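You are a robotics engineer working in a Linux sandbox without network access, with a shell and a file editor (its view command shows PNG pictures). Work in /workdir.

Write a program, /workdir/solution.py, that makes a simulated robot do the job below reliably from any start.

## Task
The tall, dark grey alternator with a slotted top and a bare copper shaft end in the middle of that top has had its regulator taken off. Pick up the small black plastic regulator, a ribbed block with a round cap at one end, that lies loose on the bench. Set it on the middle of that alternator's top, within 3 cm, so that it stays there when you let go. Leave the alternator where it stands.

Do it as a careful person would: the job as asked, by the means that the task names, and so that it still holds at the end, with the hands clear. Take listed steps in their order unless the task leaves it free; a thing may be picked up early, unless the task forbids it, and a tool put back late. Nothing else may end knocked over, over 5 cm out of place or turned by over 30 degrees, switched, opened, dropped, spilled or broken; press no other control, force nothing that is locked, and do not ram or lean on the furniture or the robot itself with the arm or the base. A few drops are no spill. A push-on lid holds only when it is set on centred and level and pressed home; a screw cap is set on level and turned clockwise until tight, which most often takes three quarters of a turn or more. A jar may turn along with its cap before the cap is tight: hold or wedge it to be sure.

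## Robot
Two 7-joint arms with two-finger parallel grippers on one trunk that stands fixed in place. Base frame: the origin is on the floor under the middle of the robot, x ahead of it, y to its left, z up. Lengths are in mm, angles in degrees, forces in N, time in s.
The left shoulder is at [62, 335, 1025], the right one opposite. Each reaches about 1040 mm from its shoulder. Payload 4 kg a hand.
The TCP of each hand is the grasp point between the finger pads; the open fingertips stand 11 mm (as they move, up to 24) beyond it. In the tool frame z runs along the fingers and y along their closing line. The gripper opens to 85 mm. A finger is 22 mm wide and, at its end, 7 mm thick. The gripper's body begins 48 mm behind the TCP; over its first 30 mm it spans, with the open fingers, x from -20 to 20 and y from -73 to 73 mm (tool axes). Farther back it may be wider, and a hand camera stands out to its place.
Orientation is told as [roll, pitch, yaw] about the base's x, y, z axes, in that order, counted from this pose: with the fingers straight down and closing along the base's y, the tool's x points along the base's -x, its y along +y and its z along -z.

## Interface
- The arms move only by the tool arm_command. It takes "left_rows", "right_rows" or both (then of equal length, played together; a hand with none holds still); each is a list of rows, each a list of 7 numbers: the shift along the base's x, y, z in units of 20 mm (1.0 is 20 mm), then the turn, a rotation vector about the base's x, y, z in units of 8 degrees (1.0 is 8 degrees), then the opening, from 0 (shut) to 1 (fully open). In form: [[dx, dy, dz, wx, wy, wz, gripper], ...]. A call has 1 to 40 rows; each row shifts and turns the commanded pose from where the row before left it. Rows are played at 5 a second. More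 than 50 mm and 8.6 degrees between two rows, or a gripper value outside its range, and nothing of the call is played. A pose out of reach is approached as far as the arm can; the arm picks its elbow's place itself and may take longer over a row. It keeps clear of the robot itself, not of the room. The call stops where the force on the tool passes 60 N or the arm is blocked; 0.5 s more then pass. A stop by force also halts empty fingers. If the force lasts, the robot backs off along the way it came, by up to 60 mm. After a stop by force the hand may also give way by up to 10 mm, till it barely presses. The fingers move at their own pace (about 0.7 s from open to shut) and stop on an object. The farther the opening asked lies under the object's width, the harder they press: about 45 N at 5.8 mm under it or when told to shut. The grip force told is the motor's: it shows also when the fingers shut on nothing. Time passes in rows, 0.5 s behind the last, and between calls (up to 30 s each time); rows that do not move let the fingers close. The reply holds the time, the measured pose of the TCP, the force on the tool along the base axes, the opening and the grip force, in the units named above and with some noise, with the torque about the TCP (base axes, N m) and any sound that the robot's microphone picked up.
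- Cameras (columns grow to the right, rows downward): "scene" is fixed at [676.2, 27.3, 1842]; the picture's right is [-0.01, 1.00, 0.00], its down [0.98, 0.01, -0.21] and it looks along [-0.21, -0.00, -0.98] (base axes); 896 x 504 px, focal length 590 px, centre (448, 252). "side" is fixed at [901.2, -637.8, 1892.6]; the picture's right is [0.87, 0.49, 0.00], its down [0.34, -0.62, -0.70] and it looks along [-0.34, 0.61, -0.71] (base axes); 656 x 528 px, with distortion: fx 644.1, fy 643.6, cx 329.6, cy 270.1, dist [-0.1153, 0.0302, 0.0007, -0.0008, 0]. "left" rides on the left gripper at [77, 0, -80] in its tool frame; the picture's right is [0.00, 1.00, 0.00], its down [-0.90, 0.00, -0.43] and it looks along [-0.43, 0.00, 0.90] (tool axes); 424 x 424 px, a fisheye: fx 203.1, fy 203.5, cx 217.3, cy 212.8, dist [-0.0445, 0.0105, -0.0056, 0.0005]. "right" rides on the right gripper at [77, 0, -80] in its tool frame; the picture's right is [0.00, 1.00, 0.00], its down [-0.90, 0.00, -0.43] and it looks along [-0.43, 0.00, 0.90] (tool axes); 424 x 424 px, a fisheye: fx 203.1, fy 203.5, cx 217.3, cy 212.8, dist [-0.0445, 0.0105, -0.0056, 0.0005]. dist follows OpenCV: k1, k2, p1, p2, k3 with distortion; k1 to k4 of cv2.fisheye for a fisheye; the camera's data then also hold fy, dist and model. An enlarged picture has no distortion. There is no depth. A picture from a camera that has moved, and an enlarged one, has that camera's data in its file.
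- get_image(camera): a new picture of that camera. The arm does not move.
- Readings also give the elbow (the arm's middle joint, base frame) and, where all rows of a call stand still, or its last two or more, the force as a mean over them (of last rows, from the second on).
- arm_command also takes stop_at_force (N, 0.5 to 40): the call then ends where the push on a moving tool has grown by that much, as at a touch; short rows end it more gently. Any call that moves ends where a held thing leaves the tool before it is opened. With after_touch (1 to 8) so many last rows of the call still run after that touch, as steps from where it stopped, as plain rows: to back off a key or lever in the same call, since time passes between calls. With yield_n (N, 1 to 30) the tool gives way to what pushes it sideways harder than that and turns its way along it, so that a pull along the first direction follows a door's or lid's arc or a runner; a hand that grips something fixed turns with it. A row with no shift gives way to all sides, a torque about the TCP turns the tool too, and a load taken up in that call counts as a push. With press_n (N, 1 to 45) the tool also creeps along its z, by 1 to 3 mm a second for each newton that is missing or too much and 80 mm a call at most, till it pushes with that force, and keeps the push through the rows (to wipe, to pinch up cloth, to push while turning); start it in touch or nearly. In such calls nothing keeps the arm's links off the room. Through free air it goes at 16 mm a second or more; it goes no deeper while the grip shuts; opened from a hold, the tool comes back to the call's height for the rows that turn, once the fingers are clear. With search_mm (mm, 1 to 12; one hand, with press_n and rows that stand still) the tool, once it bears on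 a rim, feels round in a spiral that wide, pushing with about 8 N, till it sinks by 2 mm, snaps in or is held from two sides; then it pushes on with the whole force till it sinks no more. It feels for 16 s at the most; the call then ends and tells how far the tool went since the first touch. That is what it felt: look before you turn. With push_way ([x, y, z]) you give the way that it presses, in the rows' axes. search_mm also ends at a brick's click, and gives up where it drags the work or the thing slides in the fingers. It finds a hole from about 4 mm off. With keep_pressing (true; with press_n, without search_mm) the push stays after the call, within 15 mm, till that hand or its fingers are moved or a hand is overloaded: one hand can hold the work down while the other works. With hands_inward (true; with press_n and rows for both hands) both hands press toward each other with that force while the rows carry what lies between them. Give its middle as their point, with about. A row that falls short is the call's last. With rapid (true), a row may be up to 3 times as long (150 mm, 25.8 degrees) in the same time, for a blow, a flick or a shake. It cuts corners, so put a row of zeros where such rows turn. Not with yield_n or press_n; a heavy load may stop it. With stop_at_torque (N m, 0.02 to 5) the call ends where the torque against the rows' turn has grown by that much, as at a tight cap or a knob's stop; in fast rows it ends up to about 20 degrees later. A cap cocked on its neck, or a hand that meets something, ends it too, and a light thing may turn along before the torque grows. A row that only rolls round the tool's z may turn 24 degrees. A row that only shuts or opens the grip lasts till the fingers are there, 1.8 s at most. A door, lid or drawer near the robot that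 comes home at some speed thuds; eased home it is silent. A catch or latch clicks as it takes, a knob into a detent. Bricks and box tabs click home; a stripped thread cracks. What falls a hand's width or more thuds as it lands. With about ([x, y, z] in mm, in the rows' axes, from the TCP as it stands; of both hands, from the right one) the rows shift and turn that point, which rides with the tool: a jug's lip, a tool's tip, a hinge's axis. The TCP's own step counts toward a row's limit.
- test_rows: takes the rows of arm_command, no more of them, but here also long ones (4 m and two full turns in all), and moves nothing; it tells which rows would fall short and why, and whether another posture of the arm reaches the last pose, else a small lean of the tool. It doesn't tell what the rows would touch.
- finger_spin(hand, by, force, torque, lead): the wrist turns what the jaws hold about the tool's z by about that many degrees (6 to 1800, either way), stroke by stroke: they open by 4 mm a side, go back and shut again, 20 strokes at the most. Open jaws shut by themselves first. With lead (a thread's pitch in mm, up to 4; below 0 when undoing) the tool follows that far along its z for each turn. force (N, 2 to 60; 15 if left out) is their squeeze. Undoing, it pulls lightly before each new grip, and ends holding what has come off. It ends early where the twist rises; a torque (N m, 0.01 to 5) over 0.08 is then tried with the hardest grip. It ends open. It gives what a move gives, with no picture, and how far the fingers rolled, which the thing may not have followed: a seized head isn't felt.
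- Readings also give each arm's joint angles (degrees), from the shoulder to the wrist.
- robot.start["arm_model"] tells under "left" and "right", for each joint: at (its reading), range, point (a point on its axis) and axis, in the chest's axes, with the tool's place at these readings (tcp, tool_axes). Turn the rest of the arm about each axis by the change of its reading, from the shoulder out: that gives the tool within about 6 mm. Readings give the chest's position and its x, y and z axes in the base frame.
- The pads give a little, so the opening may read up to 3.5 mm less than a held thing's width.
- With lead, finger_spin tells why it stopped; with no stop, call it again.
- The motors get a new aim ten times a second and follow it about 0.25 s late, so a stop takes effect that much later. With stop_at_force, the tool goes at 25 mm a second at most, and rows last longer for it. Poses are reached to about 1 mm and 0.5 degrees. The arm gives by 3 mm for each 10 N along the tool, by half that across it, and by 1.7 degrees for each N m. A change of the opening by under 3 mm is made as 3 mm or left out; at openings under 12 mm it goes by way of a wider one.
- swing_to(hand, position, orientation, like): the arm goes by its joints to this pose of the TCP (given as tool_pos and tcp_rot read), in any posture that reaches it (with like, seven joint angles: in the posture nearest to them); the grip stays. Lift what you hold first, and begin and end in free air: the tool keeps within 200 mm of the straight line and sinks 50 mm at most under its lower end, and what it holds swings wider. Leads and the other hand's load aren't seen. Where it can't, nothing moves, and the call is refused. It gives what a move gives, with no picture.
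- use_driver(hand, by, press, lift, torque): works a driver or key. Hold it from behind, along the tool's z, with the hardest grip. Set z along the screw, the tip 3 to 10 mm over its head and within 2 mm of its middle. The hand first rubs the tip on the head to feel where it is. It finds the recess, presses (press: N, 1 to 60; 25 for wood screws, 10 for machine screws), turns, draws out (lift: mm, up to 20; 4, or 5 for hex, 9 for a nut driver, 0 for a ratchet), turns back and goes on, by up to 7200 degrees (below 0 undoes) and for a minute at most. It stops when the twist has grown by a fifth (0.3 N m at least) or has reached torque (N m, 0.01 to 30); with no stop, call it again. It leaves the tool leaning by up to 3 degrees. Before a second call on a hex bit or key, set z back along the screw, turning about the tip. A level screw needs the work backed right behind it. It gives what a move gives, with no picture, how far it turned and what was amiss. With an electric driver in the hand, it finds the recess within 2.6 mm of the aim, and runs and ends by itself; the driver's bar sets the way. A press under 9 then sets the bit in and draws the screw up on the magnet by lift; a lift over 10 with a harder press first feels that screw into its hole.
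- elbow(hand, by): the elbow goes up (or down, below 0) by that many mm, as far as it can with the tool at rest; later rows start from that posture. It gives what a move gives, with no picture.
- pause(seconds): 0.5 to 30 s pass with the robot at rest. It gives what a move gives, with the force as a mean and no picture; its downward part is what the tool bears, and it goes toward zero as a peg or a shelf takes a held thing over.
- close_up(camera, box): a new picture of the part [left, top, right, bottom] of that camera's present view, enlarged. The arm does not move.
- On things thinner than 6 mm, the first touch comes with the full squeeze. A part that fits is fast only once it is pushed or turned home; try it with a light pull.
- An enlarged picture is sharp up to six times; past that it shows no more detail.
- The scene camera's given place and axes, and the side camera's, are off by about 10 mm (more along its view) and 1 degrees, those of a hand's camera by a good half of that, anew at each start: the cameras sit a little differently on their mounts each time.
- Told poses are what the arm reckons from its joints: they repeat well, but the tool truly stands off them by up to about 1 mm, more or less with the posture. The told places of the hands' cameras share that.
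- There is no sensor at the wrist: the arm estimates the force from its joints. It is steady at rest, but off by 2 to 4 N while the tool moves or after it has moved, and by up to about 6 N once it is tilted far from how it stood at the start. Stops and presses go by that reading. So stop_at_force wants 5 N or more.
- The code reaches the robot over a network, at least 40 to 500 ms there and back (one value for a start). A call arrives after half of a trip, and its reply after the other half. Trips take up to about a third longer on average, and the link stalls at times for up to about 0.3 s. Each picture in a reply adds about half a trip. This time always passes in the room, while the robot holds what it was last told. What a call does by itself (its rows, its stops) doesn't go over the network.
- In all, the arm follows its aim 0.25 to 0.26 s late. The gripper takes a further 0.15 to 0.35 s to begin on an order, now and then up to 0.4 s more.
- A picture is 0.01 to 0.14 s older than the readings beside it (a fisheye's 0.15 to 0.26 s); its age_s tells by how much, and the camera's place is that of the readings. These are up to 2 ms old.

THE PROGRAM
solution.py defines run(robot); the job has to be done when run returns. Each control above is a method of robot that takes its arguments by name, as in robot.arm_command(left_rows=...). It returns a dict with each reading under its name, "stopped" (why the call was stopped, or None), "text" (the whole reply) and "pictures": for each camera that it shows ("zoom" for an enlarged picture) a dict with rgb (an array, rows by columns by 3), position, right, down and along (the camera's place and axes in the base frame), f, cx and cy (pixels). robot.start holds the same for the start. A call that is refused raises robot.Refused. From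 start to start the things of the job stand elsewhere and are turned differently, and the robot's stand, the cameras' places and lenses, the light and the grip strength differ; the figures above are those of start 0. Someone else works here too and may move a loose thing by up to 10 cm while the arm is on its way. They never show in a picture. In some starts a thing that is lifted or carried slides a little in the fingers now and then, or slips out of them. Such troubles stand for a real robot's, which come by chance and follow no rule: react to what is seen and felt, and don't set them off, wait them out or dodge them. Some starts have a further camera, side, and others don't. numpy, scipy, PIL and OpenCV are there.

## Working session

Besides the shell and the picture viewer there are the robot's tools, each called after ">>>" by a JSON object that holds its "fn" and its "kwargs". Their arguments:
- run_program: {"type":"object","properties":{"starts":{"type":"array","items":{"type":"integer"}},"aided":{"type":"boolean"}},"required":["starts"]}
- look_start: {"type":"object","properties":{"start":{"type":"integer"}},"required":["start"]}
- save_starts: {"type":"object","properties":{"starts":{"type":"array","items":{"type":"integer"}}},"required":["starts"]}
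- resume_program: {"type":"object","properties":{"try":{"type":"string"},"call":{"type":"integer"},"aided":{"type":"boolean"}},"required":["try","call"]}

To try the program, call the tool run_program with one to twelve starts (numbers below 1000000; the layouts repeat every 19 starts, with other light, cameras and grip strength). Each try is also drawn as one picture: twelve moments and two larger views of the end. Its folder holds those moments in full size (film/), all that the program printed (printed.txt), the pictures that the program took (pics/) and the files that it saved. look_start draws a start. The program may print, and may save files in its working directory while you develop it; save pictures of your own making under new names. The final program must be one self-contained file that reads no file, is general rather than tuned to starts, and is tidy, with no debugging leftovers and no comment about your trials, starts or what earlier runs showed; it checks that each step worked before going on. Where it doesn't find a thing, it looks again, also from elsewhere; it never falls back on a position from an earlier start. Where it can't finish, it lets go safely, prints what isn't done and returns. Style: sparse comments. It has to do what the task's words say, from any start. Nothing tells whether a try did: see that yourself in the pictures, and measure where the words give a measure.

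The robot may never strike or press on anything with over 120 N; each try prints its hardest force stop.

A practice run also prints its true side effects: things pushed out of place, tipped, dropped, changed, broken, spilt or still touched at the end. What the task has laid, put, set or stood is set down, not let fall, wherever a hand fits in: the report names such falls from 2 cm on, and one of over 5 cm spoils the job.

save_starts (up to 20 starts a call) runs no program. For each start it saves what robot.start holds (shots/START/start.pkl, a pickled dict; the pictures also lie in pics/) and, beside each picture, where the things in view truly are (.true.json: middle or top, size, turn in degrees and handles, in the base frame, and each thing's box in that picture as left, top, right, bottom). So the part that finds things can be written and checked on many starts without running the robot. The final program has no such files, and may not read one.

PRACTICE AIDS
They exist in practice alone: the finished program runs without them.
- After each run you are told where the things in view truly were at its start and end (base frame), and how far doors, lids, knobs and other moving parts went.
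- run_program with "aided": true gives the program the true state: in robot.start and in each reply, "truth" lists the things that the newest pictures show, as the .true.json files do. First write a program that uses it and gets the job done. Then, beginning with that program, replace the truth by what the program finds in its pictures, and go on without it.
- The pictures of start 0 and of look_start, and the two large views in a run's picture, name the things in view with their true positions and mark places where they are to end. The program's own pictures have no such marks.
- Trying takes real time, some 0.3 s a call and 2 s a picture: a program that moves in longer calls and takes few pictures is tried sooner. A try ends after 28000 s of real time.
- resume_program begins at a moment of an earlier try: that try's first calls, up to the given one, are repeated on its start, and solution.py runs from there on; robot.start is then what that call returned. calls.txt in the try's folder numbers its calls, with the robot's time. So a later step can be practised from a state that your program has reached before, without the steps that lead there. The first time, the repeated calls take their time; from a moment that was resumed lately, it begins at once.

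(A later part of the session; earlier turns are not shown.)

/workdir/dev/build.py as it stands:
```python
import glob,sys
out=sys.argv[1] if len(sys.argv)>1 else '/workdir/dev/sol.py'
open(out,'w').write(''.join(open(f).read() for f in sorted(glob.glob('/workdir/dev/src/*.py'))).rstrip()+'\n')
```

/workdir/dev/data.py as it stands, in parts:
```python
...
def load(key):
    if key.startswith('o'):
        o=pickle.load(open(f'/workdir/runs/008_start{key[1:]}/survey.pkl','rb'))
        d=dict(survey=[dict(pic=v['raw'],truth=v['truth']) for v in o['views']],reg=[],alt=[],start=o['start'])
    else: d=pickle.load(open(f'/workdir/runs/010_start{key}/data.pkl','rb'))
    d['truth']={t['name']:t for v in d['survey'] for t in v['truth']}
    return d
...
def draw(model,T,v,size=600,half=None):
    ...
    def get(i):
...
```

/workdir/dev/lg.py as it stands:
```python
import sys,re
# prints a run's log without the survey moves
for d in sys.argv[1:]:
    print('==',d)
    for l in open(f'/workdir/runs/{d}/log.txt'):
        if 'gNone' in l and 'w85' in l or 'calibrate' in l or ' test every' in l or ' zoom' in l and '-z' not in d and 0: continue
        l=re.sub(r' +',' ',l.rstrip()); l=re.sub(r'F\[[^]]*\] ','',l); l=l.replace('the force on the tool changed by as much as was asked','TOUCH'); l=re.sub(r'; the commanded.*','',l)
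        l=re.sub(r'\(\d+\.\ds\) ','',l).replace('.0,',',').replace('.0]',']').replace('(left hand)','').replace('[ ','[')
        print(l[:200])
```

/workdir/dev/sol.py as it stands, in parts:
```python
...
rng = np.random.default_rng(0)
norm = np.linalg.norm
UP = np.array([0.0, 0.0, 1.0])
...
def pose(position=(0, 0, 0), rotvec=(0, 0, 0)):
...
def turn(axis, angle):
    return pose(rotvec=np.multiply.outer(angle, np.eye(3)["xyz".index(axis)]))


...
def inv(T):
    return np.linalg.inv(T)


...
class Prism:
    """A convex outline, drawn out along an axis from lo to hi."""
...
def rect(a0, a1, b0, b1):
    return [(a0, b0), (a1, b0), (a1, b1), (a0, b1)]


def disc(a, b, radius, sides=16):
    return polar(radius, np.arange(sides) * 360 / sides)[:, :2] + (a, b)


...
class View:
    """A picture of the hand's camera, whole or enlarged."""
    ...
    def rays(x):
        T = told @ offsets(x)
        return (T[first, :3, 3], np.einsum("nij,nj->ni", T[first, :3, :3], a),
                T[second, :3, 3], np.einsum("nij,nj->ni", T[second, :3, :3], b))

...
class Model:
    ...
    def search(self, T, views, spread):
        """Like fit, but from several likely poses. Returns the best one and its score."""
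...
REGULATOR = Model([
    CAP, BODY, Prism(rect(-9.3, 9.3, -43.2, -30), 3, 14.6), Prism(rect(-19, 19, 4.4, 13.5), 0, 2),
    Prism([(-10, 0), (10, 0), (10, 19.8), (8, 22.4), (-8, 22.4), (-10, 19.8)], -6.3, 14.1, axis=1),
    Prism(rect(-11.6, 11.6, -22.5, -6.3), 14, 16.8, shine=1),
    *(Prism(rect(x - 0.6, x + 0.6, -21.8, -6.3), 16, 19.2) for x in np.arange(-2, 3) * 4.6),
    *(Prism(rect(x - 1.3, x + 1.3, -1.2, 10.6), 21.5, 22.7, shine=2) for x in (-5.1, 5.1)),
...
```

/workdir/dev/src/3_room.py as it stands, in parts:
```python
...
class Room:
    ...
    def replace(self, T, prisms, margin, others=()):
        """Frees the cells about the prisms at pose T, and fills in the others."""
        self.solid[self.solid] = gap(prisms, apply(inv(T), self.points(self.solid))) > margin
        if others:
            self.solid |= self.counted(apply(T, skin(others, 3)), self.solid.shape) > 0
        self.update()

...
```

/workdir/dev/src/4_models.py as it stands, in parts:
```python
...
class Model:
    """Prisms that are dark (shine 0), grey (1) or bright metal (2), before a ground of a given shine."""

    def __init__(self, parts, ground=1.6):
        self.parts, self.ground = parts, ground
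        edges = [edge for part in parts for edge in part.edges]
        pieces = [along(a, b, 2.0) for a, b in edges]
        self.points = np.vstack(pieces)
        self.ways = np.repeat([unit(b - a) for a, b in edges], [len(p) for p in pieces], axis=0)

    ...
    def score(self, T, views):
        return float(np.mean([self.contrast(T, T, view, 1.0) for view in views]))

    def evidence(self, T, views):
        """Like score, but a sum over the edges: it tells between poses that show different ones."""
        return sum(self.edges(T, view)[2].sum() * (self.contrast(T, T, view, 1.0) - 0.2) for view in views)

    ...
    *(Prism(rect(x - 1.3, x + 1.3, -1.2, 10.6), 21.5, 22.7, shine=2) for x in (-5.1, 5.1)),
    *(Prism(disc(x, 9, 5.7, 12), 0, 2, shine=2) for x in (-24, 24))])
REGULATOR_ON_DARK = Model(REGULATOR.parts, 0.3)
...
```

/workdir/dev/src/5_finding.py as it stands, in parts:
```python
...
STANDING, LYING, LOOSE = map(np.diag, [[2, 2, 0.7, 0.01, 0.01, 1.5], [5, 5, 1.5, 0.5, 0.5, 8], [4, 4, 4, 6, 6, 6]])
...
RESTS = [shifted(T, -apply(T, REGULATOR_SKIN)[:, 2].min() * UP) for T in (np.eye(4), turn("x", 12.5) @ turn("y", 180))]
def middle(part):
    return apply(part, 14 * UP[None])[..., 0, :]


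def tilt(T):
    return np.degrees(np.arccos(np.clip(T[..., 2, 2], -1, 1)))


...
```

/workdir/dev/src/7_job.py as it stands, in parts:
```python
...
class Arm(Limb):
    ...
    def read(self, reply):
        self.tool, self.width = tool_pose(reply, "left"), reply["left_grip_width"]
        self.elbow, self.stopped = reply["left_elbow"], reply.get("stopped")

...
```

```bash
cd /workdir; for s in 21 22 23 24; do python3 dev/lg.py 022_start$s | grep -E '==|identify|likely|lumps|>>|DROP|1v score|stopped|righting|fit_held|picks' | cut -c1-165; done
```

```text
== 022_start21
 likely_places [698.2 95.9 889.1]/168 [628.9 -292.9 889.5]/168
 identify #48 2 views score 0.75 0.66 [698.9 96.8 894.9] tilt 0 true [[699, 95, 894], -178, 0]
 picks 12
 fit_regulator #54 1v score 0.09 err [-39.3 -17.6 0.9] tilt 0/0 yaw 170/-167.0
>> Not yet: the regulator is no longer where it was.
 likely_places [746.5 121.6 888.4]/168 [630.4 -292.4 889.4]/168
 new_lumps [750.2 121.6 890.1]/9 [662.3 -62.8 1002.4]/0
 identify #102 2 views score 0.63 0.46 [746.3 122.4 893.9] tilt 0 true [[746, 120, 894], -167, 0]
 picks 8
 fit_regulator #109 1v score 1.59 err [-1.1 2.6 -1.4] tilt 0/0 yaw -167/-167.0
 fit_regulator #112 1v score 1.57 err [-1.9 2.3 0. ] tilt 1/0 yaw -167/-167.0
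DROP from [645.9 217.2 948.8]
>> Not yet: practice drop.
 likely_places [562.9 244.5 889.6]/168 [630. -293.1 889.2]/168
 new_lumps [564.1 245. 893.5]/5 [660.5 -55.3 1002.2]/0 [661.1 -61.4 1002.2]/0
 identify #164 2 views none true [[563, 242, 890], -7, 167]
 identify #172 2 views none true [[563, 242, 890], -7, 167]
 identify #182 2 views none true [[563, 242, 890], -7, 167]
 identify #191 2 views none true [[563, 242, 890], -7, 167]
 identify #195 1 views none true [[563, 242, 890], -7, 167]
>> Not yet: the regulator was not found.
 likely_places [563.1 244.5 888.7]/168 [629.2 -293.5 888.8]/168
 new_lumps [563.7 246.4 893.2]/7 [658.2 -59.7 1001.9]/0 [659.4 -63. 1001.9]/0
 identify #241 2 views none true [[563, 242, 890], -7, 167]
 identify #249 2 views none true [[563, 242, 890], -7, 167]
 identify #257 2 views none true [[563, 242, 890], -7, 167]
 identify #265 2 views score 0.09 0.67 [663.5 -60.7 992.5] tilt 163 true [[563, 242, 890], -7, 167]
 picks 4
 fit_regulator #275 1v score 0.53 err [103.5 -306.1 103.1] tilt 163/167 yaw 58/-7.0
>> Not yet: the regulator is no longer where it was.
 likely_places [563.2 244.5 889.1]/168 [629.7 -293. 888.6]/168
 new_lumps [663.8 -55.8 998.6]/6
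 identify #324 2 views none true [[563, 242, 890], -7, 167]
 identify #334 2 views score -0.09 0.63 [672.7 -50.1 997.2] tilt 162 true [[563, 242, 890], -7, 167]
 picks 5
 fit_regulator #343 1v score 0.87 err [109. -289.1 103.8] tilt 162/167 yaw -120/-7.0
>> Not yet: the regulator is no longer where it was.
 likely_places [562.8 244.5 889.7]/168 [617.4 -297.9 887.7]/168
 new_lumps [670.7 -50.5 1002. ]/9
 identify #392 2 views none true [[563, 242, 890], -7, 167]
 identify #400 2 views score -0.04 0.65 [673.9 -47.5 999.3] tilt 154 true [[563, 242, 890], -7, 167]
 picks 10
 fit_regulator #409 1v score 0.61 err [118.1 -289. 113.5] tilt 154/167 yaw -111/-7.0
>> Not yet: the regulator is no longer where it was.
>> Not done: the regulator is not known to rest on the middle of the alternator.
== 022_start22
 likely_places [718.7 97.2 889.9]/168 [629.5 -293.9 891.5]/168
 identify #48 2 views score 0.74 0.55 [719.2 96.2 895. ] tilt 0 true [[720, 95, 894], -9, 0]
 picks 10
 fit_regulator #54 1v score 1.68 err [-1.5 2.2 0.3] tilt 0/0 yaw -8/-9.0
 fit_regulator #57 1v score 1.58 err [-2. 2.3 0.8] tilt 0/0 yaw -9/-9.0
DROP from [643.1 133.4 948.9]
>> Not yet: practice drop.
 likely_places [663.3 129.5 889.7]/168
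 new_lumps [666.3 129.4 890.1]/5 [659.3 -61.7 1003.6]/0
 identify #111 2 views score 0.74 0.65 [664. 129. 894.4] tilt 0 true [[664, 128, 894], -6, 0]
 picks 12
 fit_regulator #117 1v score 1.90 err [-0.2 2.1 -0.4] tilt 0/0 yaw -6/-6.0
 fit_regulator #120 1v score 1.87 err [-0.6 2.1 0. ] tilt 0/0 yaw -6/-6.0
DROP from [684.5 208.9 983.2]
>> Not yet: practice drop.
 likely_places [617.2 -299.4 888.8]/167
 new_lumps [685. 192.2 927.6]/27 [657.2 -57.5 1003.6]/0
 identify #172 2 views none true [[685, 192, 934], 28, 22]
 identify #182 2 views score 0.56 0.62 [684.1 193.2 934.5] tilt 21 true [[685, 192, 934], 28, 22]
 picks 8
 fit_regulator #189 1v score 1.69 err [-1.5 1. -0. ] tilt 21/22 yaw 28/28.0
 fit_regulator #192 1v score 1.54 err [-1.7 1. 0.3] tilt 21/22 yaw 28/28.0
DROP from [651.5 160.4 960.2]
>> Not yet: practice drop.
 likely_places [605.8 158.9 890.8]/168 [616.9 -299.3 887.9]/167
 new_lumps [607.2 158.3 896. ]/14 [685.2 200.6 911. ]/2 [660.4 -63.8 1003.5]/0
 identify #247 2 views score 0.58 0.57 [605.2 158.7 891.7] tilt 164 true [[605, 157, 892], -169, 165]
 picks 8
 fit_regulator #256 1v score 0.85 err [-1.1 3.3 1. ] tilt 164/165 yaw -168/-169.0
>> Not yet: the regulator is no longer where it was.
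 likely_places [605.7 158.5 891. ]/168 [618. -300.3 887. ]/167
 new_lumps [604.9 158.3 894.8]/13 [656.7 -60. 1003.5]/0
 identify #309 2 views score 0.66 0.56 [605.3 158.3 892.4] tilt 164 true [[605, 157, 892], -169, 165]
 picks 8
 fit_regulator #318 1v score 0.59 err [1. -0.6 0.8] tilt 164/165 yaw -170/-169.0
>> Not yet: the regulator is no longer where it was.
 likely_places [605.7 158.7 890.8]/168
 new_lumps [605.7 159. 894.9]/12 [657.7 -58.1 1003.7]/0
 identify #371 2 views score 0.65 0.61 [605.3 158.4 892.5] tilt 165 true [[605, 157, 892], -169, 165]
 picks 9
 fit_regulator #379 1v score 2.01 err [-0.9 1.8 -0.5] tilt 165/165 yaw -169/-169.0
 fit_regulator #382 1v score 2.27 err [-0.9 1.5 -0.9] tilt 165/165 yaw -169/-169.0
 righting [622.2 127.5 943.1] lean 61 az 148 low merit -16 tilt 43
#390 1091.6s 7rows g5 [622.3 127.4 947.5] lean 62 az 148 low q567 [-160, 37, 8] w27.9 | reg [660, 113, 918] yaw 67.0 tilt 44 stopped in row 4 : TOUCH
>> Not yet: the regulator had to be set down for a new grasp.
>> Not done: the regulator is not known to rest on the middle of the alternator.
== 022_start23
 likely_places [665.6 99.1 890.2]/168 [478.5 534.4 890.1]/167 [582.1 -294.7 891.7]/168
 identify #48 2 views score 0.67 0.56 [666.4 98.3 894.7] tilt 0 true [[667, 99, 894], 8, 0]
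 picks 8
 fit_regulator #54 1v score 0.16 err [1.1 47.7 2.8] tilt 0/0 yaw 5/2.0
>> Not yet: the regulator is no longer where it was.
 likely_places [658.4 42. 890.7]/168 [477.8 547. 890.8]/168 [569.3 -298. 890.9]/167
 new_lumps [660.5 44.5 891.2]/4 [613.4 -64.1 1003.6]/0
 identify #104 2 views score 0.70 0.65 [658.8 41.7 895.5] tilt 0 true [[660, 42, 894], 2, 0]
 picks 8
 fit_regulator #110 1v score 1.92 err [-0.7 0.6 0.6] tilt 0/0 yaw 2/2.0
 fit_regulator #113 1v score 1.70 err [-0.7 0.5 -0.1] tilt 0/0 yaw 2/2.0
DROP from [608.5 71.7 970.5]
>> Not yet: practice drop.
 likely_places [599.9 118.1 890.2]/168 [478.2 534.5 891. ]/168 [460.4 634.6 891.6]/167
 new_lumps [600.8 119.4 890.9]/8 [610.6 -66.5 1003.5]/0
 identify #168 2 views score 0.80 0.78 [600.3 117.8 896. ] tilt 0 true [[601, 118, 894], 12, 0]
 picks 12
 fit_regulator #174 1v score 2.11 err [-0.4 -0.1 0.6] tilt 0/0 yaw 12/12.0
 fit_regulator #177 1v score 2.00 err [-0.5 0.1 0.2] tilt 0/0 yaw 12/12.0
DROP from [643.6 80.8 943.6]
>> Not yet: practice drop.
 likely_places [652.3 93.2 889.6]/168 [478.8 522. 890.7]/168 [581.6 -295.1 891.5]/168
 new_lumps [661.5 89.5 894.8]/4 [609.8 -66.8 1003.2]/0
 identify #229 2 views score 0.67 0.51 [652.1 93.7 890.7] tilt 168 true [[653, 94, 890], 62, 167]
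 picks 2
 fit_regulator #235 1v score 1.24 err [1. -0. 0.1] tilt 168/167 yaw 62/62.0
 fit_regulator #238 1v score 0.92 err [0.6 -0. 0.9] tilt 168/167 yaw 62/62.0
>> Not yet: the regulator is no longer where it was.
 likely_places [652.8 93.2 889.2]/168 [478.9 533.2 889.6]/168 [458.7 633.6 891.5]/167
 new_lumps [663.1 89.4 895.2]/4 [609.3 -65.7 1003.5]/0
 identify #289 2 views score 0.61 0.68 [652.1 93.6 890.8] tilt 168 true [[653, 94, 890], 62, 167]
 picks 4
 fit_regulator #298 1v score 1.12 err [0.7 0.2 0. ] tilt 168/167 yaw 62/62.0
 fit_regulator #301 1v score 0.95 err [0.4 0.2 0.5] tilt 168/167 yaw 61/62.0
>> Not yet: the regulator is no longer where it was.
 likely_places [652.6 93.4 889.7]/168 [477.2 547.7 889. ]/168 [570.2 -297.9 890.4]/168
 new_lumps [661.9 89.8 896.1]/5 [611.4 -62.8 1003.5]/0
 identify #356 2 views score 0.56 0.68 [652.4 93.7 890.1] tilt 168 true [[653, 94, 890], 62, 167]
 picks 3
 fit_regulator #365 1v score 1.12 err [1.2 -0.1 0.2] tilt 168/167 yaw 62/62.0
 fit_regulator #368 1v score 0.91 err [0.6 -0.1 1.1] tilt 168/167 yaw 62/62.0
>> Not yet: the regulator is no longer where it was.
>> Not done: the regulator is not known to rest on the middle of the alternator.
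== 022_start24
 likely_places [743.7 108.8 890. ]/168 [667.6 -299.2 888.2]/168
 identify #47 2 views score 0.68 0.56 [743.4 110.3 895.3] tilt 0 true [[744, 110, 894], -162, 0]
 picks 12
 fit_regulator #53 1v score 2.08 err [-1. 0.2 0.3] tilt 0/0 yaw -162/-162.0
 fit_regulator #56 1v score 1.76 err [-0.9 0.4 0.8] tilt 0/0 yaw -162/-162.0
#58 151.1s 4rows g15 [737.7 124.2 954.6] lean 32 az 101 flip q567 [-36, 74, 84] w2.4 | reg [736, 109, 894] yaw -152.0 tilt 0 stopped in row 3 : the held thing left t
>> Not yet: the hand was stopped on its way.
 likely_places [735.4 107.9 890.6]/168 [667.2 -298.7 889.2]/168 [578.3 630.8 891.4]/168
 new_lumps [739.4 105.6 892.5]/9 [705. -58.5 1002.2]/0
 identify #109 2 views score 0.78 0.62 [735.1 109.1 895.7] tilt 0 true [[736, 109, 894], -152, 0]
 picks 12
 fit_regulator #115 1v score 2.13 err [-1.5 0.6 1.1] tilt 0/0 yaw -152/-152.0
 fit_regulator #118 1v score 1.86 err [-1.7 0.6 1.5] tilt 0/0 yaw -152/-152.0
DROP from [764.9 193.7 956.6]
>> Not yet: practice drop.
 likely_places [666. -299.2 889.5]/168
 new_lumps [795.7 36.7 898.6]/13 [707.5 -59.5 1002.5]/0
 identify #170 2 views none true [[790, 30, 890], 131, 167]
 identify #178 2 views none true [[790, 30, 890], 131, 167]
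 identify #185 2 views none true [[790, 30, 890], 131, 167]
>> Not yet: the regulator was not found.
 likely_places [677.6 -294.2 892.7]/168
 new_lumps [794.9 35.5 898. ]/14 [706.4 -61.4 1002.9]/0
 identify #232 2 views none true [[790, 30, 890], 131, 167]
 identify #240 2 views none true [[790, 30, 890], 131, 167]
 identify #247 2 views none true [[790, 30, 890], 131, 167]
>> Not yet: the regulator was not found.
 likely_places [666.5 -300.6 888.7]/168
 new_lumps [794.1 36. 898.3]/15 [706.1 -59.3 1002.5]/1
 identify #293 2 views none true [[790, 30, 890], 131, 167]
 identify #301 2 views none true [[790, 30, 890], 131, 167]
 identify #308 2 views none true [[790, 30, 890], 131, 167]
>> Not yet: the regulator was not found.
 likely_places [666.2 -299.6 889.8]/167 [577.1 657.1 889.6]/167
 new_lumps [795.9 36.1 897.9]/15 [704.5 -59.6 1001.5]/1
 identify #354 2 views none true [[790, 30, 890], 131, 167]
 identify #363 2 views none true [[790, 30, 890], 131, 167]
 identify #371 2 views none true [[790, 30, 890], 131, 167]
>> Not yet: the regulator was not found.
>> Not done: the regulator is not known to rest on the middle of the alternator.
```

```bash
cd /workdir; cat > /tmp/t13.py <<'EOF'
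import sys; sys.path.insert(0,'/workdir/dev')
from data import *
def zoomview(run,n):
    d=D.setdefault(run,None) or pickle.load(open(f'/workdir/runs/{run}/data.pkl','rb')); D.clear(); D[run]=d
    name,k,r=d['calls'][n-1]; assert name=='close_up',(name,n)
    off=min(d['looks'],key=lambda l:abs(l[0]-n))[5]
    t=[t for t in r.get('truth',[]) if t['name']=='spare regulator']
    return View(r['pictures']['zoom'],d['calls'][n-2][2]['left_grip_width'],None,off),t[0] if t else None
D={}
def guess_true(t):
    T=pose([*t['centre'][:2],880.8])@turn('z',t['yaw'])
    return [T@turn('z',a)@RESTS[int(t['tilt']>90)] for a in (0,180)]
if __name__=='__main__':
    ims=[]
    for run,n in (('022_start21',164),('022_start22',256),('022_start22',379),('022_start23',229),('022_start23',238),('022_start24',170),('022_start22',318),('022_start23',235)):
        v,t=zoomview(run,n)
        T,sc=max((REGULATOR.search(g,[v],LYING) for g in guess_true(t)),key=lambda f:f[1]); print(run,n,sc,middle(T)-t['centre'])
        ims.append(draw(REGULATOR,T,v,400,65))
    cv2.imwrite('pics/a.png',np.vstack([np.hstack(ims[:4]),np.hstack(ims[4:])]))
EOF
python3 /tmp/t13.py
```

```text
022_start21 164 0.4717561602592468 [5.41 1.39 1.93]
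022_start22 256 0.5926222205162048 [-3.15  8.51  1.09]
022_start22 379 0.7281162142753601 [-0.67  3.   -0.62]
022_start23 229 0.7337852120399475 [-0.45 -0.38  0.41]
022_start23 238 0.7112883925437927 [-8.95  3.36  3.39]
022_start24 170 0.0 [-2.29 -1.99  1.39]
022_start22 318 0.6664491295814514 [-1.74  5.35  0.14]
022_start23 235 0.49533864855766296 [ 1.16 -0.06  0.06]
```

View /workdir/pics/a.png

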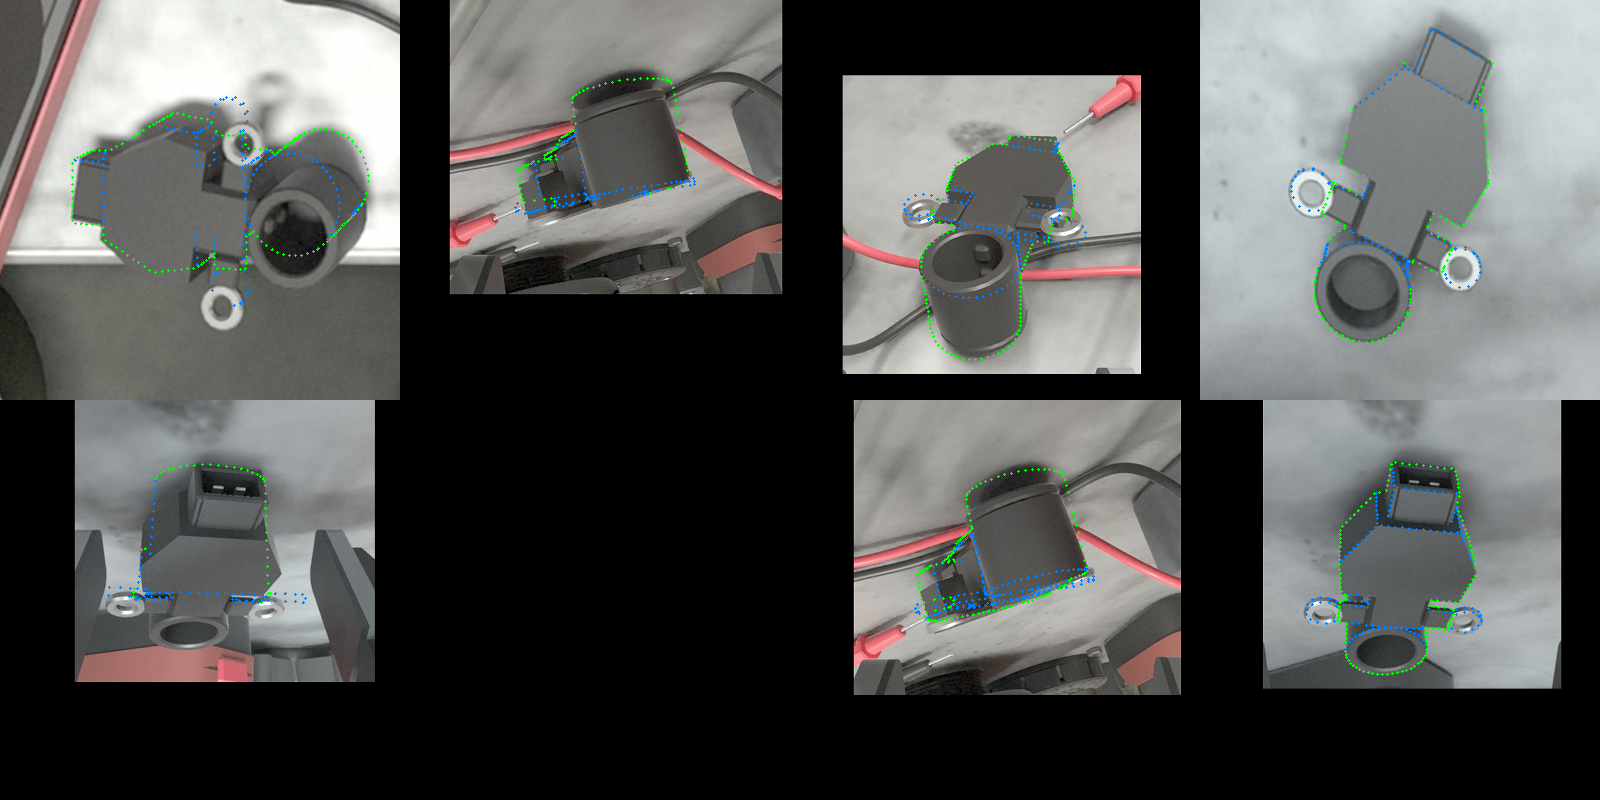

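```bash
cd /workdir; python3 - <<'EOF'
p='dev/src/4_models.py'; s=open(p).read()
s=s.replace('''"""Prisms that are dark (shine 0), grey (1) or bright metal (2), before a ground of a given shine."""''','''"""Prisms that are hollow (shine -1), dark (0), grey (1) or bright metal (2), before a ground of a given shine."""''')
s=s.replace('''    *(Prism(disc(x, 9, 5.7, 12), 0, 2, shine=2) for x in (-24, 24))])''','''    *(Prism(disc(x, 9, 5.7, 12), 0, 2, shine=2) for x in (-24, 24)),
    *(Prism(disc(x, 9, 2.9, 10), -0.05, 2.05, shine=1) for x in (-24, 24)),
    Prism(disc(0, 28.7, 11, 20), -0.05, 1, shine=-1), Prism(rect(-8, 8, -43.25, -42), 4.3, 13.3, shine=-1)])''')
open(p,'w').write(s)
EOF
cat > /tmp/t14.py <<'EOF'
import sys; sys.path.insert(0,'/tmp')
from t13 import *
ims=[]
for run,n in (('022_start23',229),('022_start23',235),('022_start22',379),('022_start21',164),('022_start21',48),('022_start24',115)):
    v,t=zoomview(run,n)
    T,sc=max((m.search(g,[v],LYING) for g in guess_true(t) for m in (REGULATOR,REGULATOR_ON_DARK)),key=lambda f:REGULATOR.evidence(f[0],[v])); print(run,n,REGULATOR.score(T,[v]),REGULATOR_ON_DARK.score(T,[v]),middle(T)-t['centre'])
    ims.append(draw(REGULATOR,T,v,540,52))
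cv2.imwrite('pics/a.png',np.vstack([np.hstack(ims[:3]),np.hstack(ims[3:])]))
EOF
python3 /tmp/t14.py
```

```text
022_start23 229 0.7435880303382874 0.7197476625442505 [ 0.27 -0.59 -1.2 ]
022_start23 235 0.604327380657196 0.5947846174240112 [ 1.33 -0.13  0.12]
022_start22 379 0.6022506356239319 0.301785945892334 [-0.08  2.06 -2.13]
022_start21 164 0.5789012908935547 0.840426504611969 [-0.7   1.32  0.24]
022_start21 48 0.7596461772918701 0.7439970374107361 [-0.1   2.04  0.48]
022_start24 115 0.8120321035385132 0.6896448135375977 [-1.51  0.52  0.7 ]
```

View /workdir/pics/a.png

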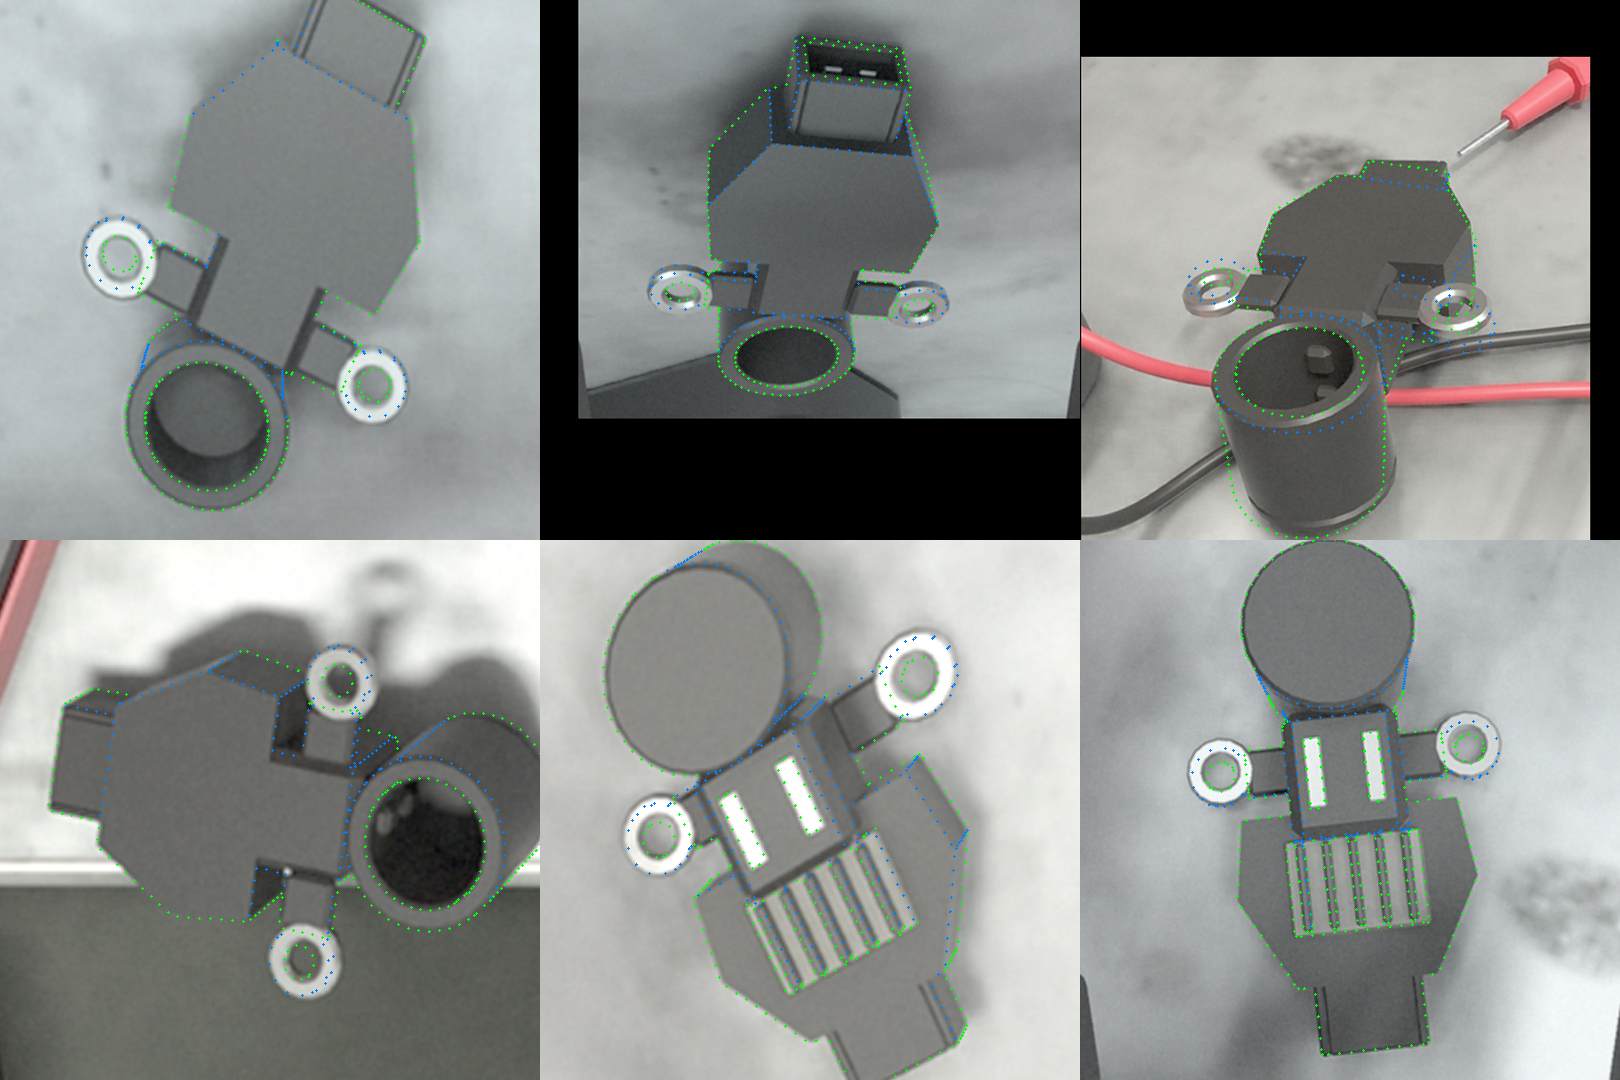

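```bash
cd /workdir; sed -i 's/disc(x, 9, 5.7, 12)/disc(x, 9, 5.9, 12)/; s/disc(x, 9, 2.9, 10)/disc(x, 9, 3.1, 10)/' dev/src/4_models.py
cat > /tmp/t15.py <<'EOF'
import sys; sys.path.insert(0,'/tmp')
from t13 import *
import re,t13
def cases(run):
    pts=[]
    for l in open(f'/workdir/runs/{run}/log.txt'):
        m=re.search(r'identify .*?#(\d+) (\d) views',l)
        if m:
            n,k=int(m[1]),int(m[2]); zoomview(run,n); d=D[run]
            ns=[i+1 for i,c in enumerate(d['calls'][:n]) if c[0]=='close_up'][-k:]
            vs=[zoomview(run,i) for i in ns]; views=[v for v,_ in vs]
            t=[t for i in range(n,0,-1) for t in d['calls'][i-1][2].get('truth',[]) if t['name']=='spare regulator'][0]
            if k==2:
                A=sum(np.eye(3)-np.outer(v.pose[:3,2],v.pose[:3,2]) for v in views); b=sum((np.eye(3)-np.outer(v.pose[:3,2],v.pose[:3,2]))@v.eye for v in views)
                p=np.linalg.solve(A,b); yield n,views,p,t
if __name__=='__main__':
  for run in sys.argv[1:]:
    seen=[]
    for n,views,p,t in cases(run):
        true=norm(p-t['centre'])<45
        if sum(norm(p-q)<25 for q in seen)>=2: continue
        seen.append(p)
        c=np.array(t['centre'])+rng.normal(0,4,3) if true else np.r_[p[:2],np.clip(p[2],893,1003)]
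        yaw=t['yaw']+rng.normal(0,10) if true else rng.uniform(0,360)
        guess=pose(c-14*UP)@turn('z',yaw); t0=time.time()
        flat=pose([*c[:2],881])@turn('z',[yaw,yaw+180])
        about=pose(14*UP); rolled=guess@about@turn("y",np.arange(0,360,30))[:,None]@turn("z",[0,180])@inv(about)
        out=[]
        for name,starts,spread in (('flat',[T@r for T in flat for r in RESTS],LYING),('any',rolled.reshape(-1,4,4),1.7*LOOSE)):
            for m,mn in ((REGULATOR,'L'),(REGULATOR_ON_DARK,'D')):
                fits=[m.search(T,views,spread) for T in starts]; T,sc=max(fits,key=lambda f:m.evidence(f[0],views))
                out.append(f"{name}{mn} s{sc:.2f} e{m.evidence(T,views)/2:.0f} t{tilt(T):.0f} d{norm(middle(T)-t['centre']):.0f}")
        print(run[-2:],n,'TRUE' if true else 'false',t['tilt'] if true else p.round(),' | '.join(out),f'{time.time()-t0:.0f}s',flush=True)
EOF
export OMP_NUM_THREADS=1 OPENBLAS_NUM_THREADS=1; (timeout 560 python3 /tmp/t15.py 022_start21 022_start23 > /tmp/o1 2>&1 &  sleep 3; timeout 560 python3 /tmp/t15.py 022_start24 022_start22 > /tmp/o2 2>&1; wait); cat /tmp/o1 /tmp/o2
```

```text
21 48 false [ 681.   99. 1158.] flatL s0.13 e-18 t168 d15 | flatD s0.18 e-3 t167 d13 | anyL s0.16 e-5 t148 d101 | anyD s0.18 e1 t48 d110 40s
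21 102 false [ 679.  119. 1160.] flatL s0.00 e-48 t168 d69 | flatD s0.04 e-21 t168 d66 | anyL s0.15 e-8 t71 d127 | anyD s0.27 e6 t126 d111 47s
21 164 false [ 698.  152. 1060.] flatL s0.00 e0 t0 d163 | flatD s0.00 e0 t0 d163 | anyL s0.00 e0 t0 d198 | anyD s0.00 e0 t0 d198 41s
21 172 false [ 699.  152. 1061.] flatL s0.00 e0 t0 d163 | flatD s0.00 e0 t0 d163 | anyL s0.00 e0 t0 d198 | anyD s0.00 e0 t0 d198 42s
21 182 false [ 626.  -18. 1205.] flatL s0.13 e-14 t167 d272 | flatD s0.21 e-1 t167 d272 | anyL s0.24 e7 t85 d285 | anyD s0.37 e21 t48 d289 54s
21 191 false [ 625.  -18. 1207.] flatL s0.12 e-13 t167 d264 | flatD s0.17 e-5 t167 d274 | anyL s0.22 e3 t90 d296 | anyD s0.28 e12 t174 d290 48s
21 257 false [ 700.   40. 1110.] flatL s0.14 e1 t168 d246 | flatD s0.16 e3 t0 d247 | anyL s0.39 e11 t78 d274 | anyD s0.00 e0 t3 d269 34s
21 265 false [ 702.   40. 1108.] flatL s0.16 e2 t168 d243 | flatD s0.17 e3 t0 d249 | anyL s0.00 e0 t0 d270 | anyD s0.00 e0 t0 d270 40s
23 48 false [ 690.   98. 1143.] flatL s0.12 e-20 t167 d16 | flatD s0.16 e-5 t167 d16 | anyL s0.12 e2 t166 d114 | anyD s0.16 e6 t164 d107 45s
23 104 false [ 709.   78. 1095.] flatL s0.02 e-22 t168 d71 | flatD s0.11 e-6 t168 d64 | anyL s0.25 e10 t71 d114 | anyD s0.14 e2 t105 d122 35s
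23 168 false [ 767.  167. 1045.] flatL s0.00 e0 t0 d173 | flatD s0.00 e0 t0 d173 | anyL s0.00 e0 t0 d205 | anyD s0.00 e0 t0 d205 30s
23 229 false [ 732.  100. 1076.] flatL s0.14 e-5 t168 d74 | flatD s0.00 e-4 t167 d82 | anyL s0.00 e0 t0 d138 | anyD s0.00 e0 t0 d138 29s
23 289 false [ 690.   98. 1144.] flatL s0.07 e-27 t168 d35 | flatD s0.07 e-16 t167 d33 | anyL s0.09 e-2 t130 d122 | anyD s0.18 e4 t130 d119 33s
24 47 false [ 680.   97. 1154.] flatL s0.03 e-32 t167 d67 | flatD s0.10 e-13 t167 d63 | anyL s0.20 e-1 t96 d108 | anyD s0.21 e1 t103 d120 40s
24 109 false [ 680.  117. 1155.] flatL s0.03 e-41 t168 d49 | flatD s0.04 e-20 t168 d49 | anyL s0.19 e-1 t135 d111 | anyD s0.25 e8 t143 d115 48s
24 170 false [750. -67. 652.] flatL s0.00 e0 t0 d105 | flatD s0.00 e0 t0 d105 | anyL s0.00 e0 t0 d105 | anyD s0.00 e0 t0 d105 47s
24 178 false [ 712.   49. 1066.] flatL s0.04 e-11 t1 d87 | flatD s0.20 e-0 t168 d79 | anyL s0.03 e-12 t157 d143 | anyD s0.20 e2 t68 d127 44s
24 185 false [ 624.  -20. 1201.] flatL s0.00 e-2 t0 d173 | flatD s0.13 e1 t168 d172 | anyL s0.38 e24 t121 d213 | anyD s0.39 e7 t114 d212 42s
24 232 false [751. -87. 644.] flatL s0.00 e0 t0 d123 | flatD s0.00 e0 t0 d123 | anyL s0.00 e0 t0 d123 | anyD s0.00 e0 t0 d123 37s
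24 240 false [ 711.   28. 1069.] flatL s0.11 e-15 t168 d75 | flatD s0.21 e-1 t168 d73 | anyL s0.14 e-8 t86 d149 | anyD s0.24 e6 t155 d134 42s
24 247 false [ 705.   38. 1103.] flatL s0.07 e-1 t167 d90 | flatD s0.15 e3 t1 d78 | anyL s0.00 e0 t0 d142 | anyD s0.00 e0 t0 d142 38s
24 308 false [ 625.  -19. 1201.] flatL s0.00 e0 t167 d178 | flatD s0.10 e0 t167 d172 | anyL s0.35 e12 t115 d200 | anyD s0.27 e5 t129 d204 41s
24 354 false [754. -47. 638.] flatL s0.00 e0 t0 d85 | flatD s0.00 e0 t0 d85 | anyL s0.00 e0 t0 d85 | anyD s0.00 e0 t0 d85 34s
24 363 false [ 712.   69. 1065.] flatL s0.02 e-11 t167 d91 | flatD s0.01 e-4 t167 d90 | anyL s0.11 e-10 t55 d134 | anyD s0.02 e-4 t119 d142 36s
22 48 false [ 683.  100. 1143.] flatL s0.14 e-16 t168 d29 | flatD s0.17 e-5 t167 d35 | anyL s0.19 e-3 t142 d115 | anyD s0.21 e-1 t62 d115 37s
22 111 false [ 689.  123. 1137.] flatL s0.06 e-34 t167 d17 | flatD s0.10 e-12 t167 d16 | anyL s0.10 e-1 t165 d118 | anyD s0.20 e4 t133 d108 34s
22 172 false [759. -74. 631.] flatL s0.00 e0 t0 d279 | flatD s0.00 e0 t0 d279 | anyL s0.00 e0 t0 d279 | anyD s0.00 e0 t0 d279 27s
```

```bash
cd /workdir; python3 - <<'EOF'
s=open('/tmp/t15.py').read()
s=s.replace("A=sum(np.eye(3)-np.outer(v.pose[:3,2],v.pose[:3,2]) for v in views); b=sum((np.eye(3)-np.outer(v.pose[:3,2],v.pose[:3,2]))@v.eye for v in views)",
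"rs=[v.rays[len(v.rays)//2,v.rays.shape[1]//2].astype(float) for v in views]; M=[np.eye(3)-np.outer(r,r) for r in rs]; A=sum(M); b=sum(m@v.eye for m,v in zip(M,views))")
s=s.replace("if sum(norm(p-q)<25 for q in seen)>=2: continue","if sum(norm(p-q)<25 for q in seen)>=1+(not true): continue")
open('/tmp/t15.py','w').write(s)
EOF
export OMP_NUM_THREADS=1 OPENBLAS_NUM_THREADS=1; (timeout 560 python3 /tmp/t15.py 022_start21 022_start23 > /tmp/o1 2>&1 &  sleep 3; timeout 560 python3 /tmp/t15.py 022_start24 022_start22 > /tmp/o2 2>&1; wait); cat /tmp/o1 /tmp/o2
```

```text
21 48 TRUE 0 flatL s0.74 e161 t0 d2 | flatD s0.68 e92 t0 d2 | anyL s0.74 e161 t0 d2 | anyD s0.69 e93 t1 d2 36s
21 102 TRUE 0 flatL s0.64 e132 t0 d2 | flatD s0.25 e8 t0 d8 | anyL s0.64 e133 t1 d2 | anyD s0.53 e60 t1 d2 35s
21 164 TRUE 167 flatL s0.59 e92 t168 d2 | flatD s0.78 e85 t168 d2 | anyL s0.60 e97 t168 d2 | anyD s0.81 e86 t168 d2 35s
21 182 false [649. -60. 991.] flatL s0.10 e-26 t168 d323 | flatD s0.12 e-11 t167 d326 | anyL s0.21 e3 t143 d344 | anyD s0.39 e24 t162 d334 36s
21 191 false [650. -68. 988.] flatL s0.14 e-15 t167 d327 | flatD s0.10 e-13 t168 d314 | anyL s0.23 e9 t134 d345 | anyD s0.41 e25 t129 d344 37s
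23 48 TRUE 0 flatL s0.65 e144 t0 d1 | flatD s0.60 e78 t1 d2 | anyL s0.66 e146 t2 d1 | anyD s0.63 e88 t3 d1 39s
23 104 false [649.  29. 850.] flatL s0.14 e-15 t167 d16 | flatD s0.18 e-4 t168 d10 | anyL s0.20 e-1 t53 d17 | anyD s0.28 e5 t86 d12 37s
23 168 TRUE 0 flatL s0.75 e177 t0 d2 | flatD s0.74 e126 t0 d2 | anyL s0.76 e188 t1 d2 | anyD s0.74 e129 t1 d3 38s
23 229 TRUE 167 flatL s0.70 e121 t168 d1 | flatD s0.73 e76 t168 d1 | anyL s0.72 e128 t169 d1 | anyD s0.77 e81 t169 d1 38s
24 47 TRUE 0 flatL s0.68 e140 t0 d1 | flatD s0.58 e68 t0 d1 | anyL s0.68 e143 t0 d1 | anyD s0.59 e70 t1 d1 37s
24 170 false [ 667. -318.  885.] flatL s0.12 e-18 t168 d366 | flatD s0.14 e-6 t168 d364 | anyL s0.26 e11 t136 d366 | anyD s0.23 e4 t162 d376 35s
24 178 TRUE 167 flatL s0.35 e36 t167 d3 | flatD s0.72 e75 t168 d4 | anyL s0.38 e44 t171 d9 | anyD s0.75 e78 t172 d6 36s
24 185 false [710. -66. 980.] flatL s0.10 e-22 t168 d130 | flatD s0.09 e-12 t168 d133 | anyL s0.28 e18 t138 d161 | anyD s0.40 e30 t162 d157 36s
24 232 false [ 678. -306.  893.] flatL s0.17 e-7 t167 d349 | flatD s0.16 e-5 t167 d345 | anyL s0.31 e26 t47 d362 | anyD s0.21 e4 t53 d358 38s
24 247 false [703. -73. 987.] flatL s0.08 e-24 t168 d143 | flatD s0.14 e-8 t168 d145 | anyL s0.20 e1 t155 d162 | anyD s0.35 e19 t146 d169 40s
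22 48 TRUE 0 flatL s0.62 e120 t0 d2 | flatD s0.39 e37 t0 d2 | anyL s0.64 e126 t1 d1 | anyD s0.43 e41 t2 d2 36s
22 111 TRUE 0 flatL s0.64 e132 t0 d1 | flatD s0.59 e80 t1 d1 | anyL s0.64 e131 t1 d1 | anyD s0.66 e91 t2 d1 38s
22 172 false [ 615. -336.  869.] flatL s0.09 e-29 t0 d531 | flatD s0.15 e-7 t168 d535 | anyL s0.19 e-1 t170 d543 | anyD s0.23 e2 t23 d532 38s
22 182 TRUE 22 flatL s0.14 e-14 t167 d44 | flatD s0.16 e-5 t168 d40 | anyL s0.57 e81 t21 d2 | anyD s0.62 e55 t21 d2 37s
22 247 TRUE 165 flatL s0.53 e78 t167 d3 | flatD s0.54 e50 t168 d3 | anyL s0.62 e102 t165 d2 | anyD s0.75 e71 t165 d2 37s
```

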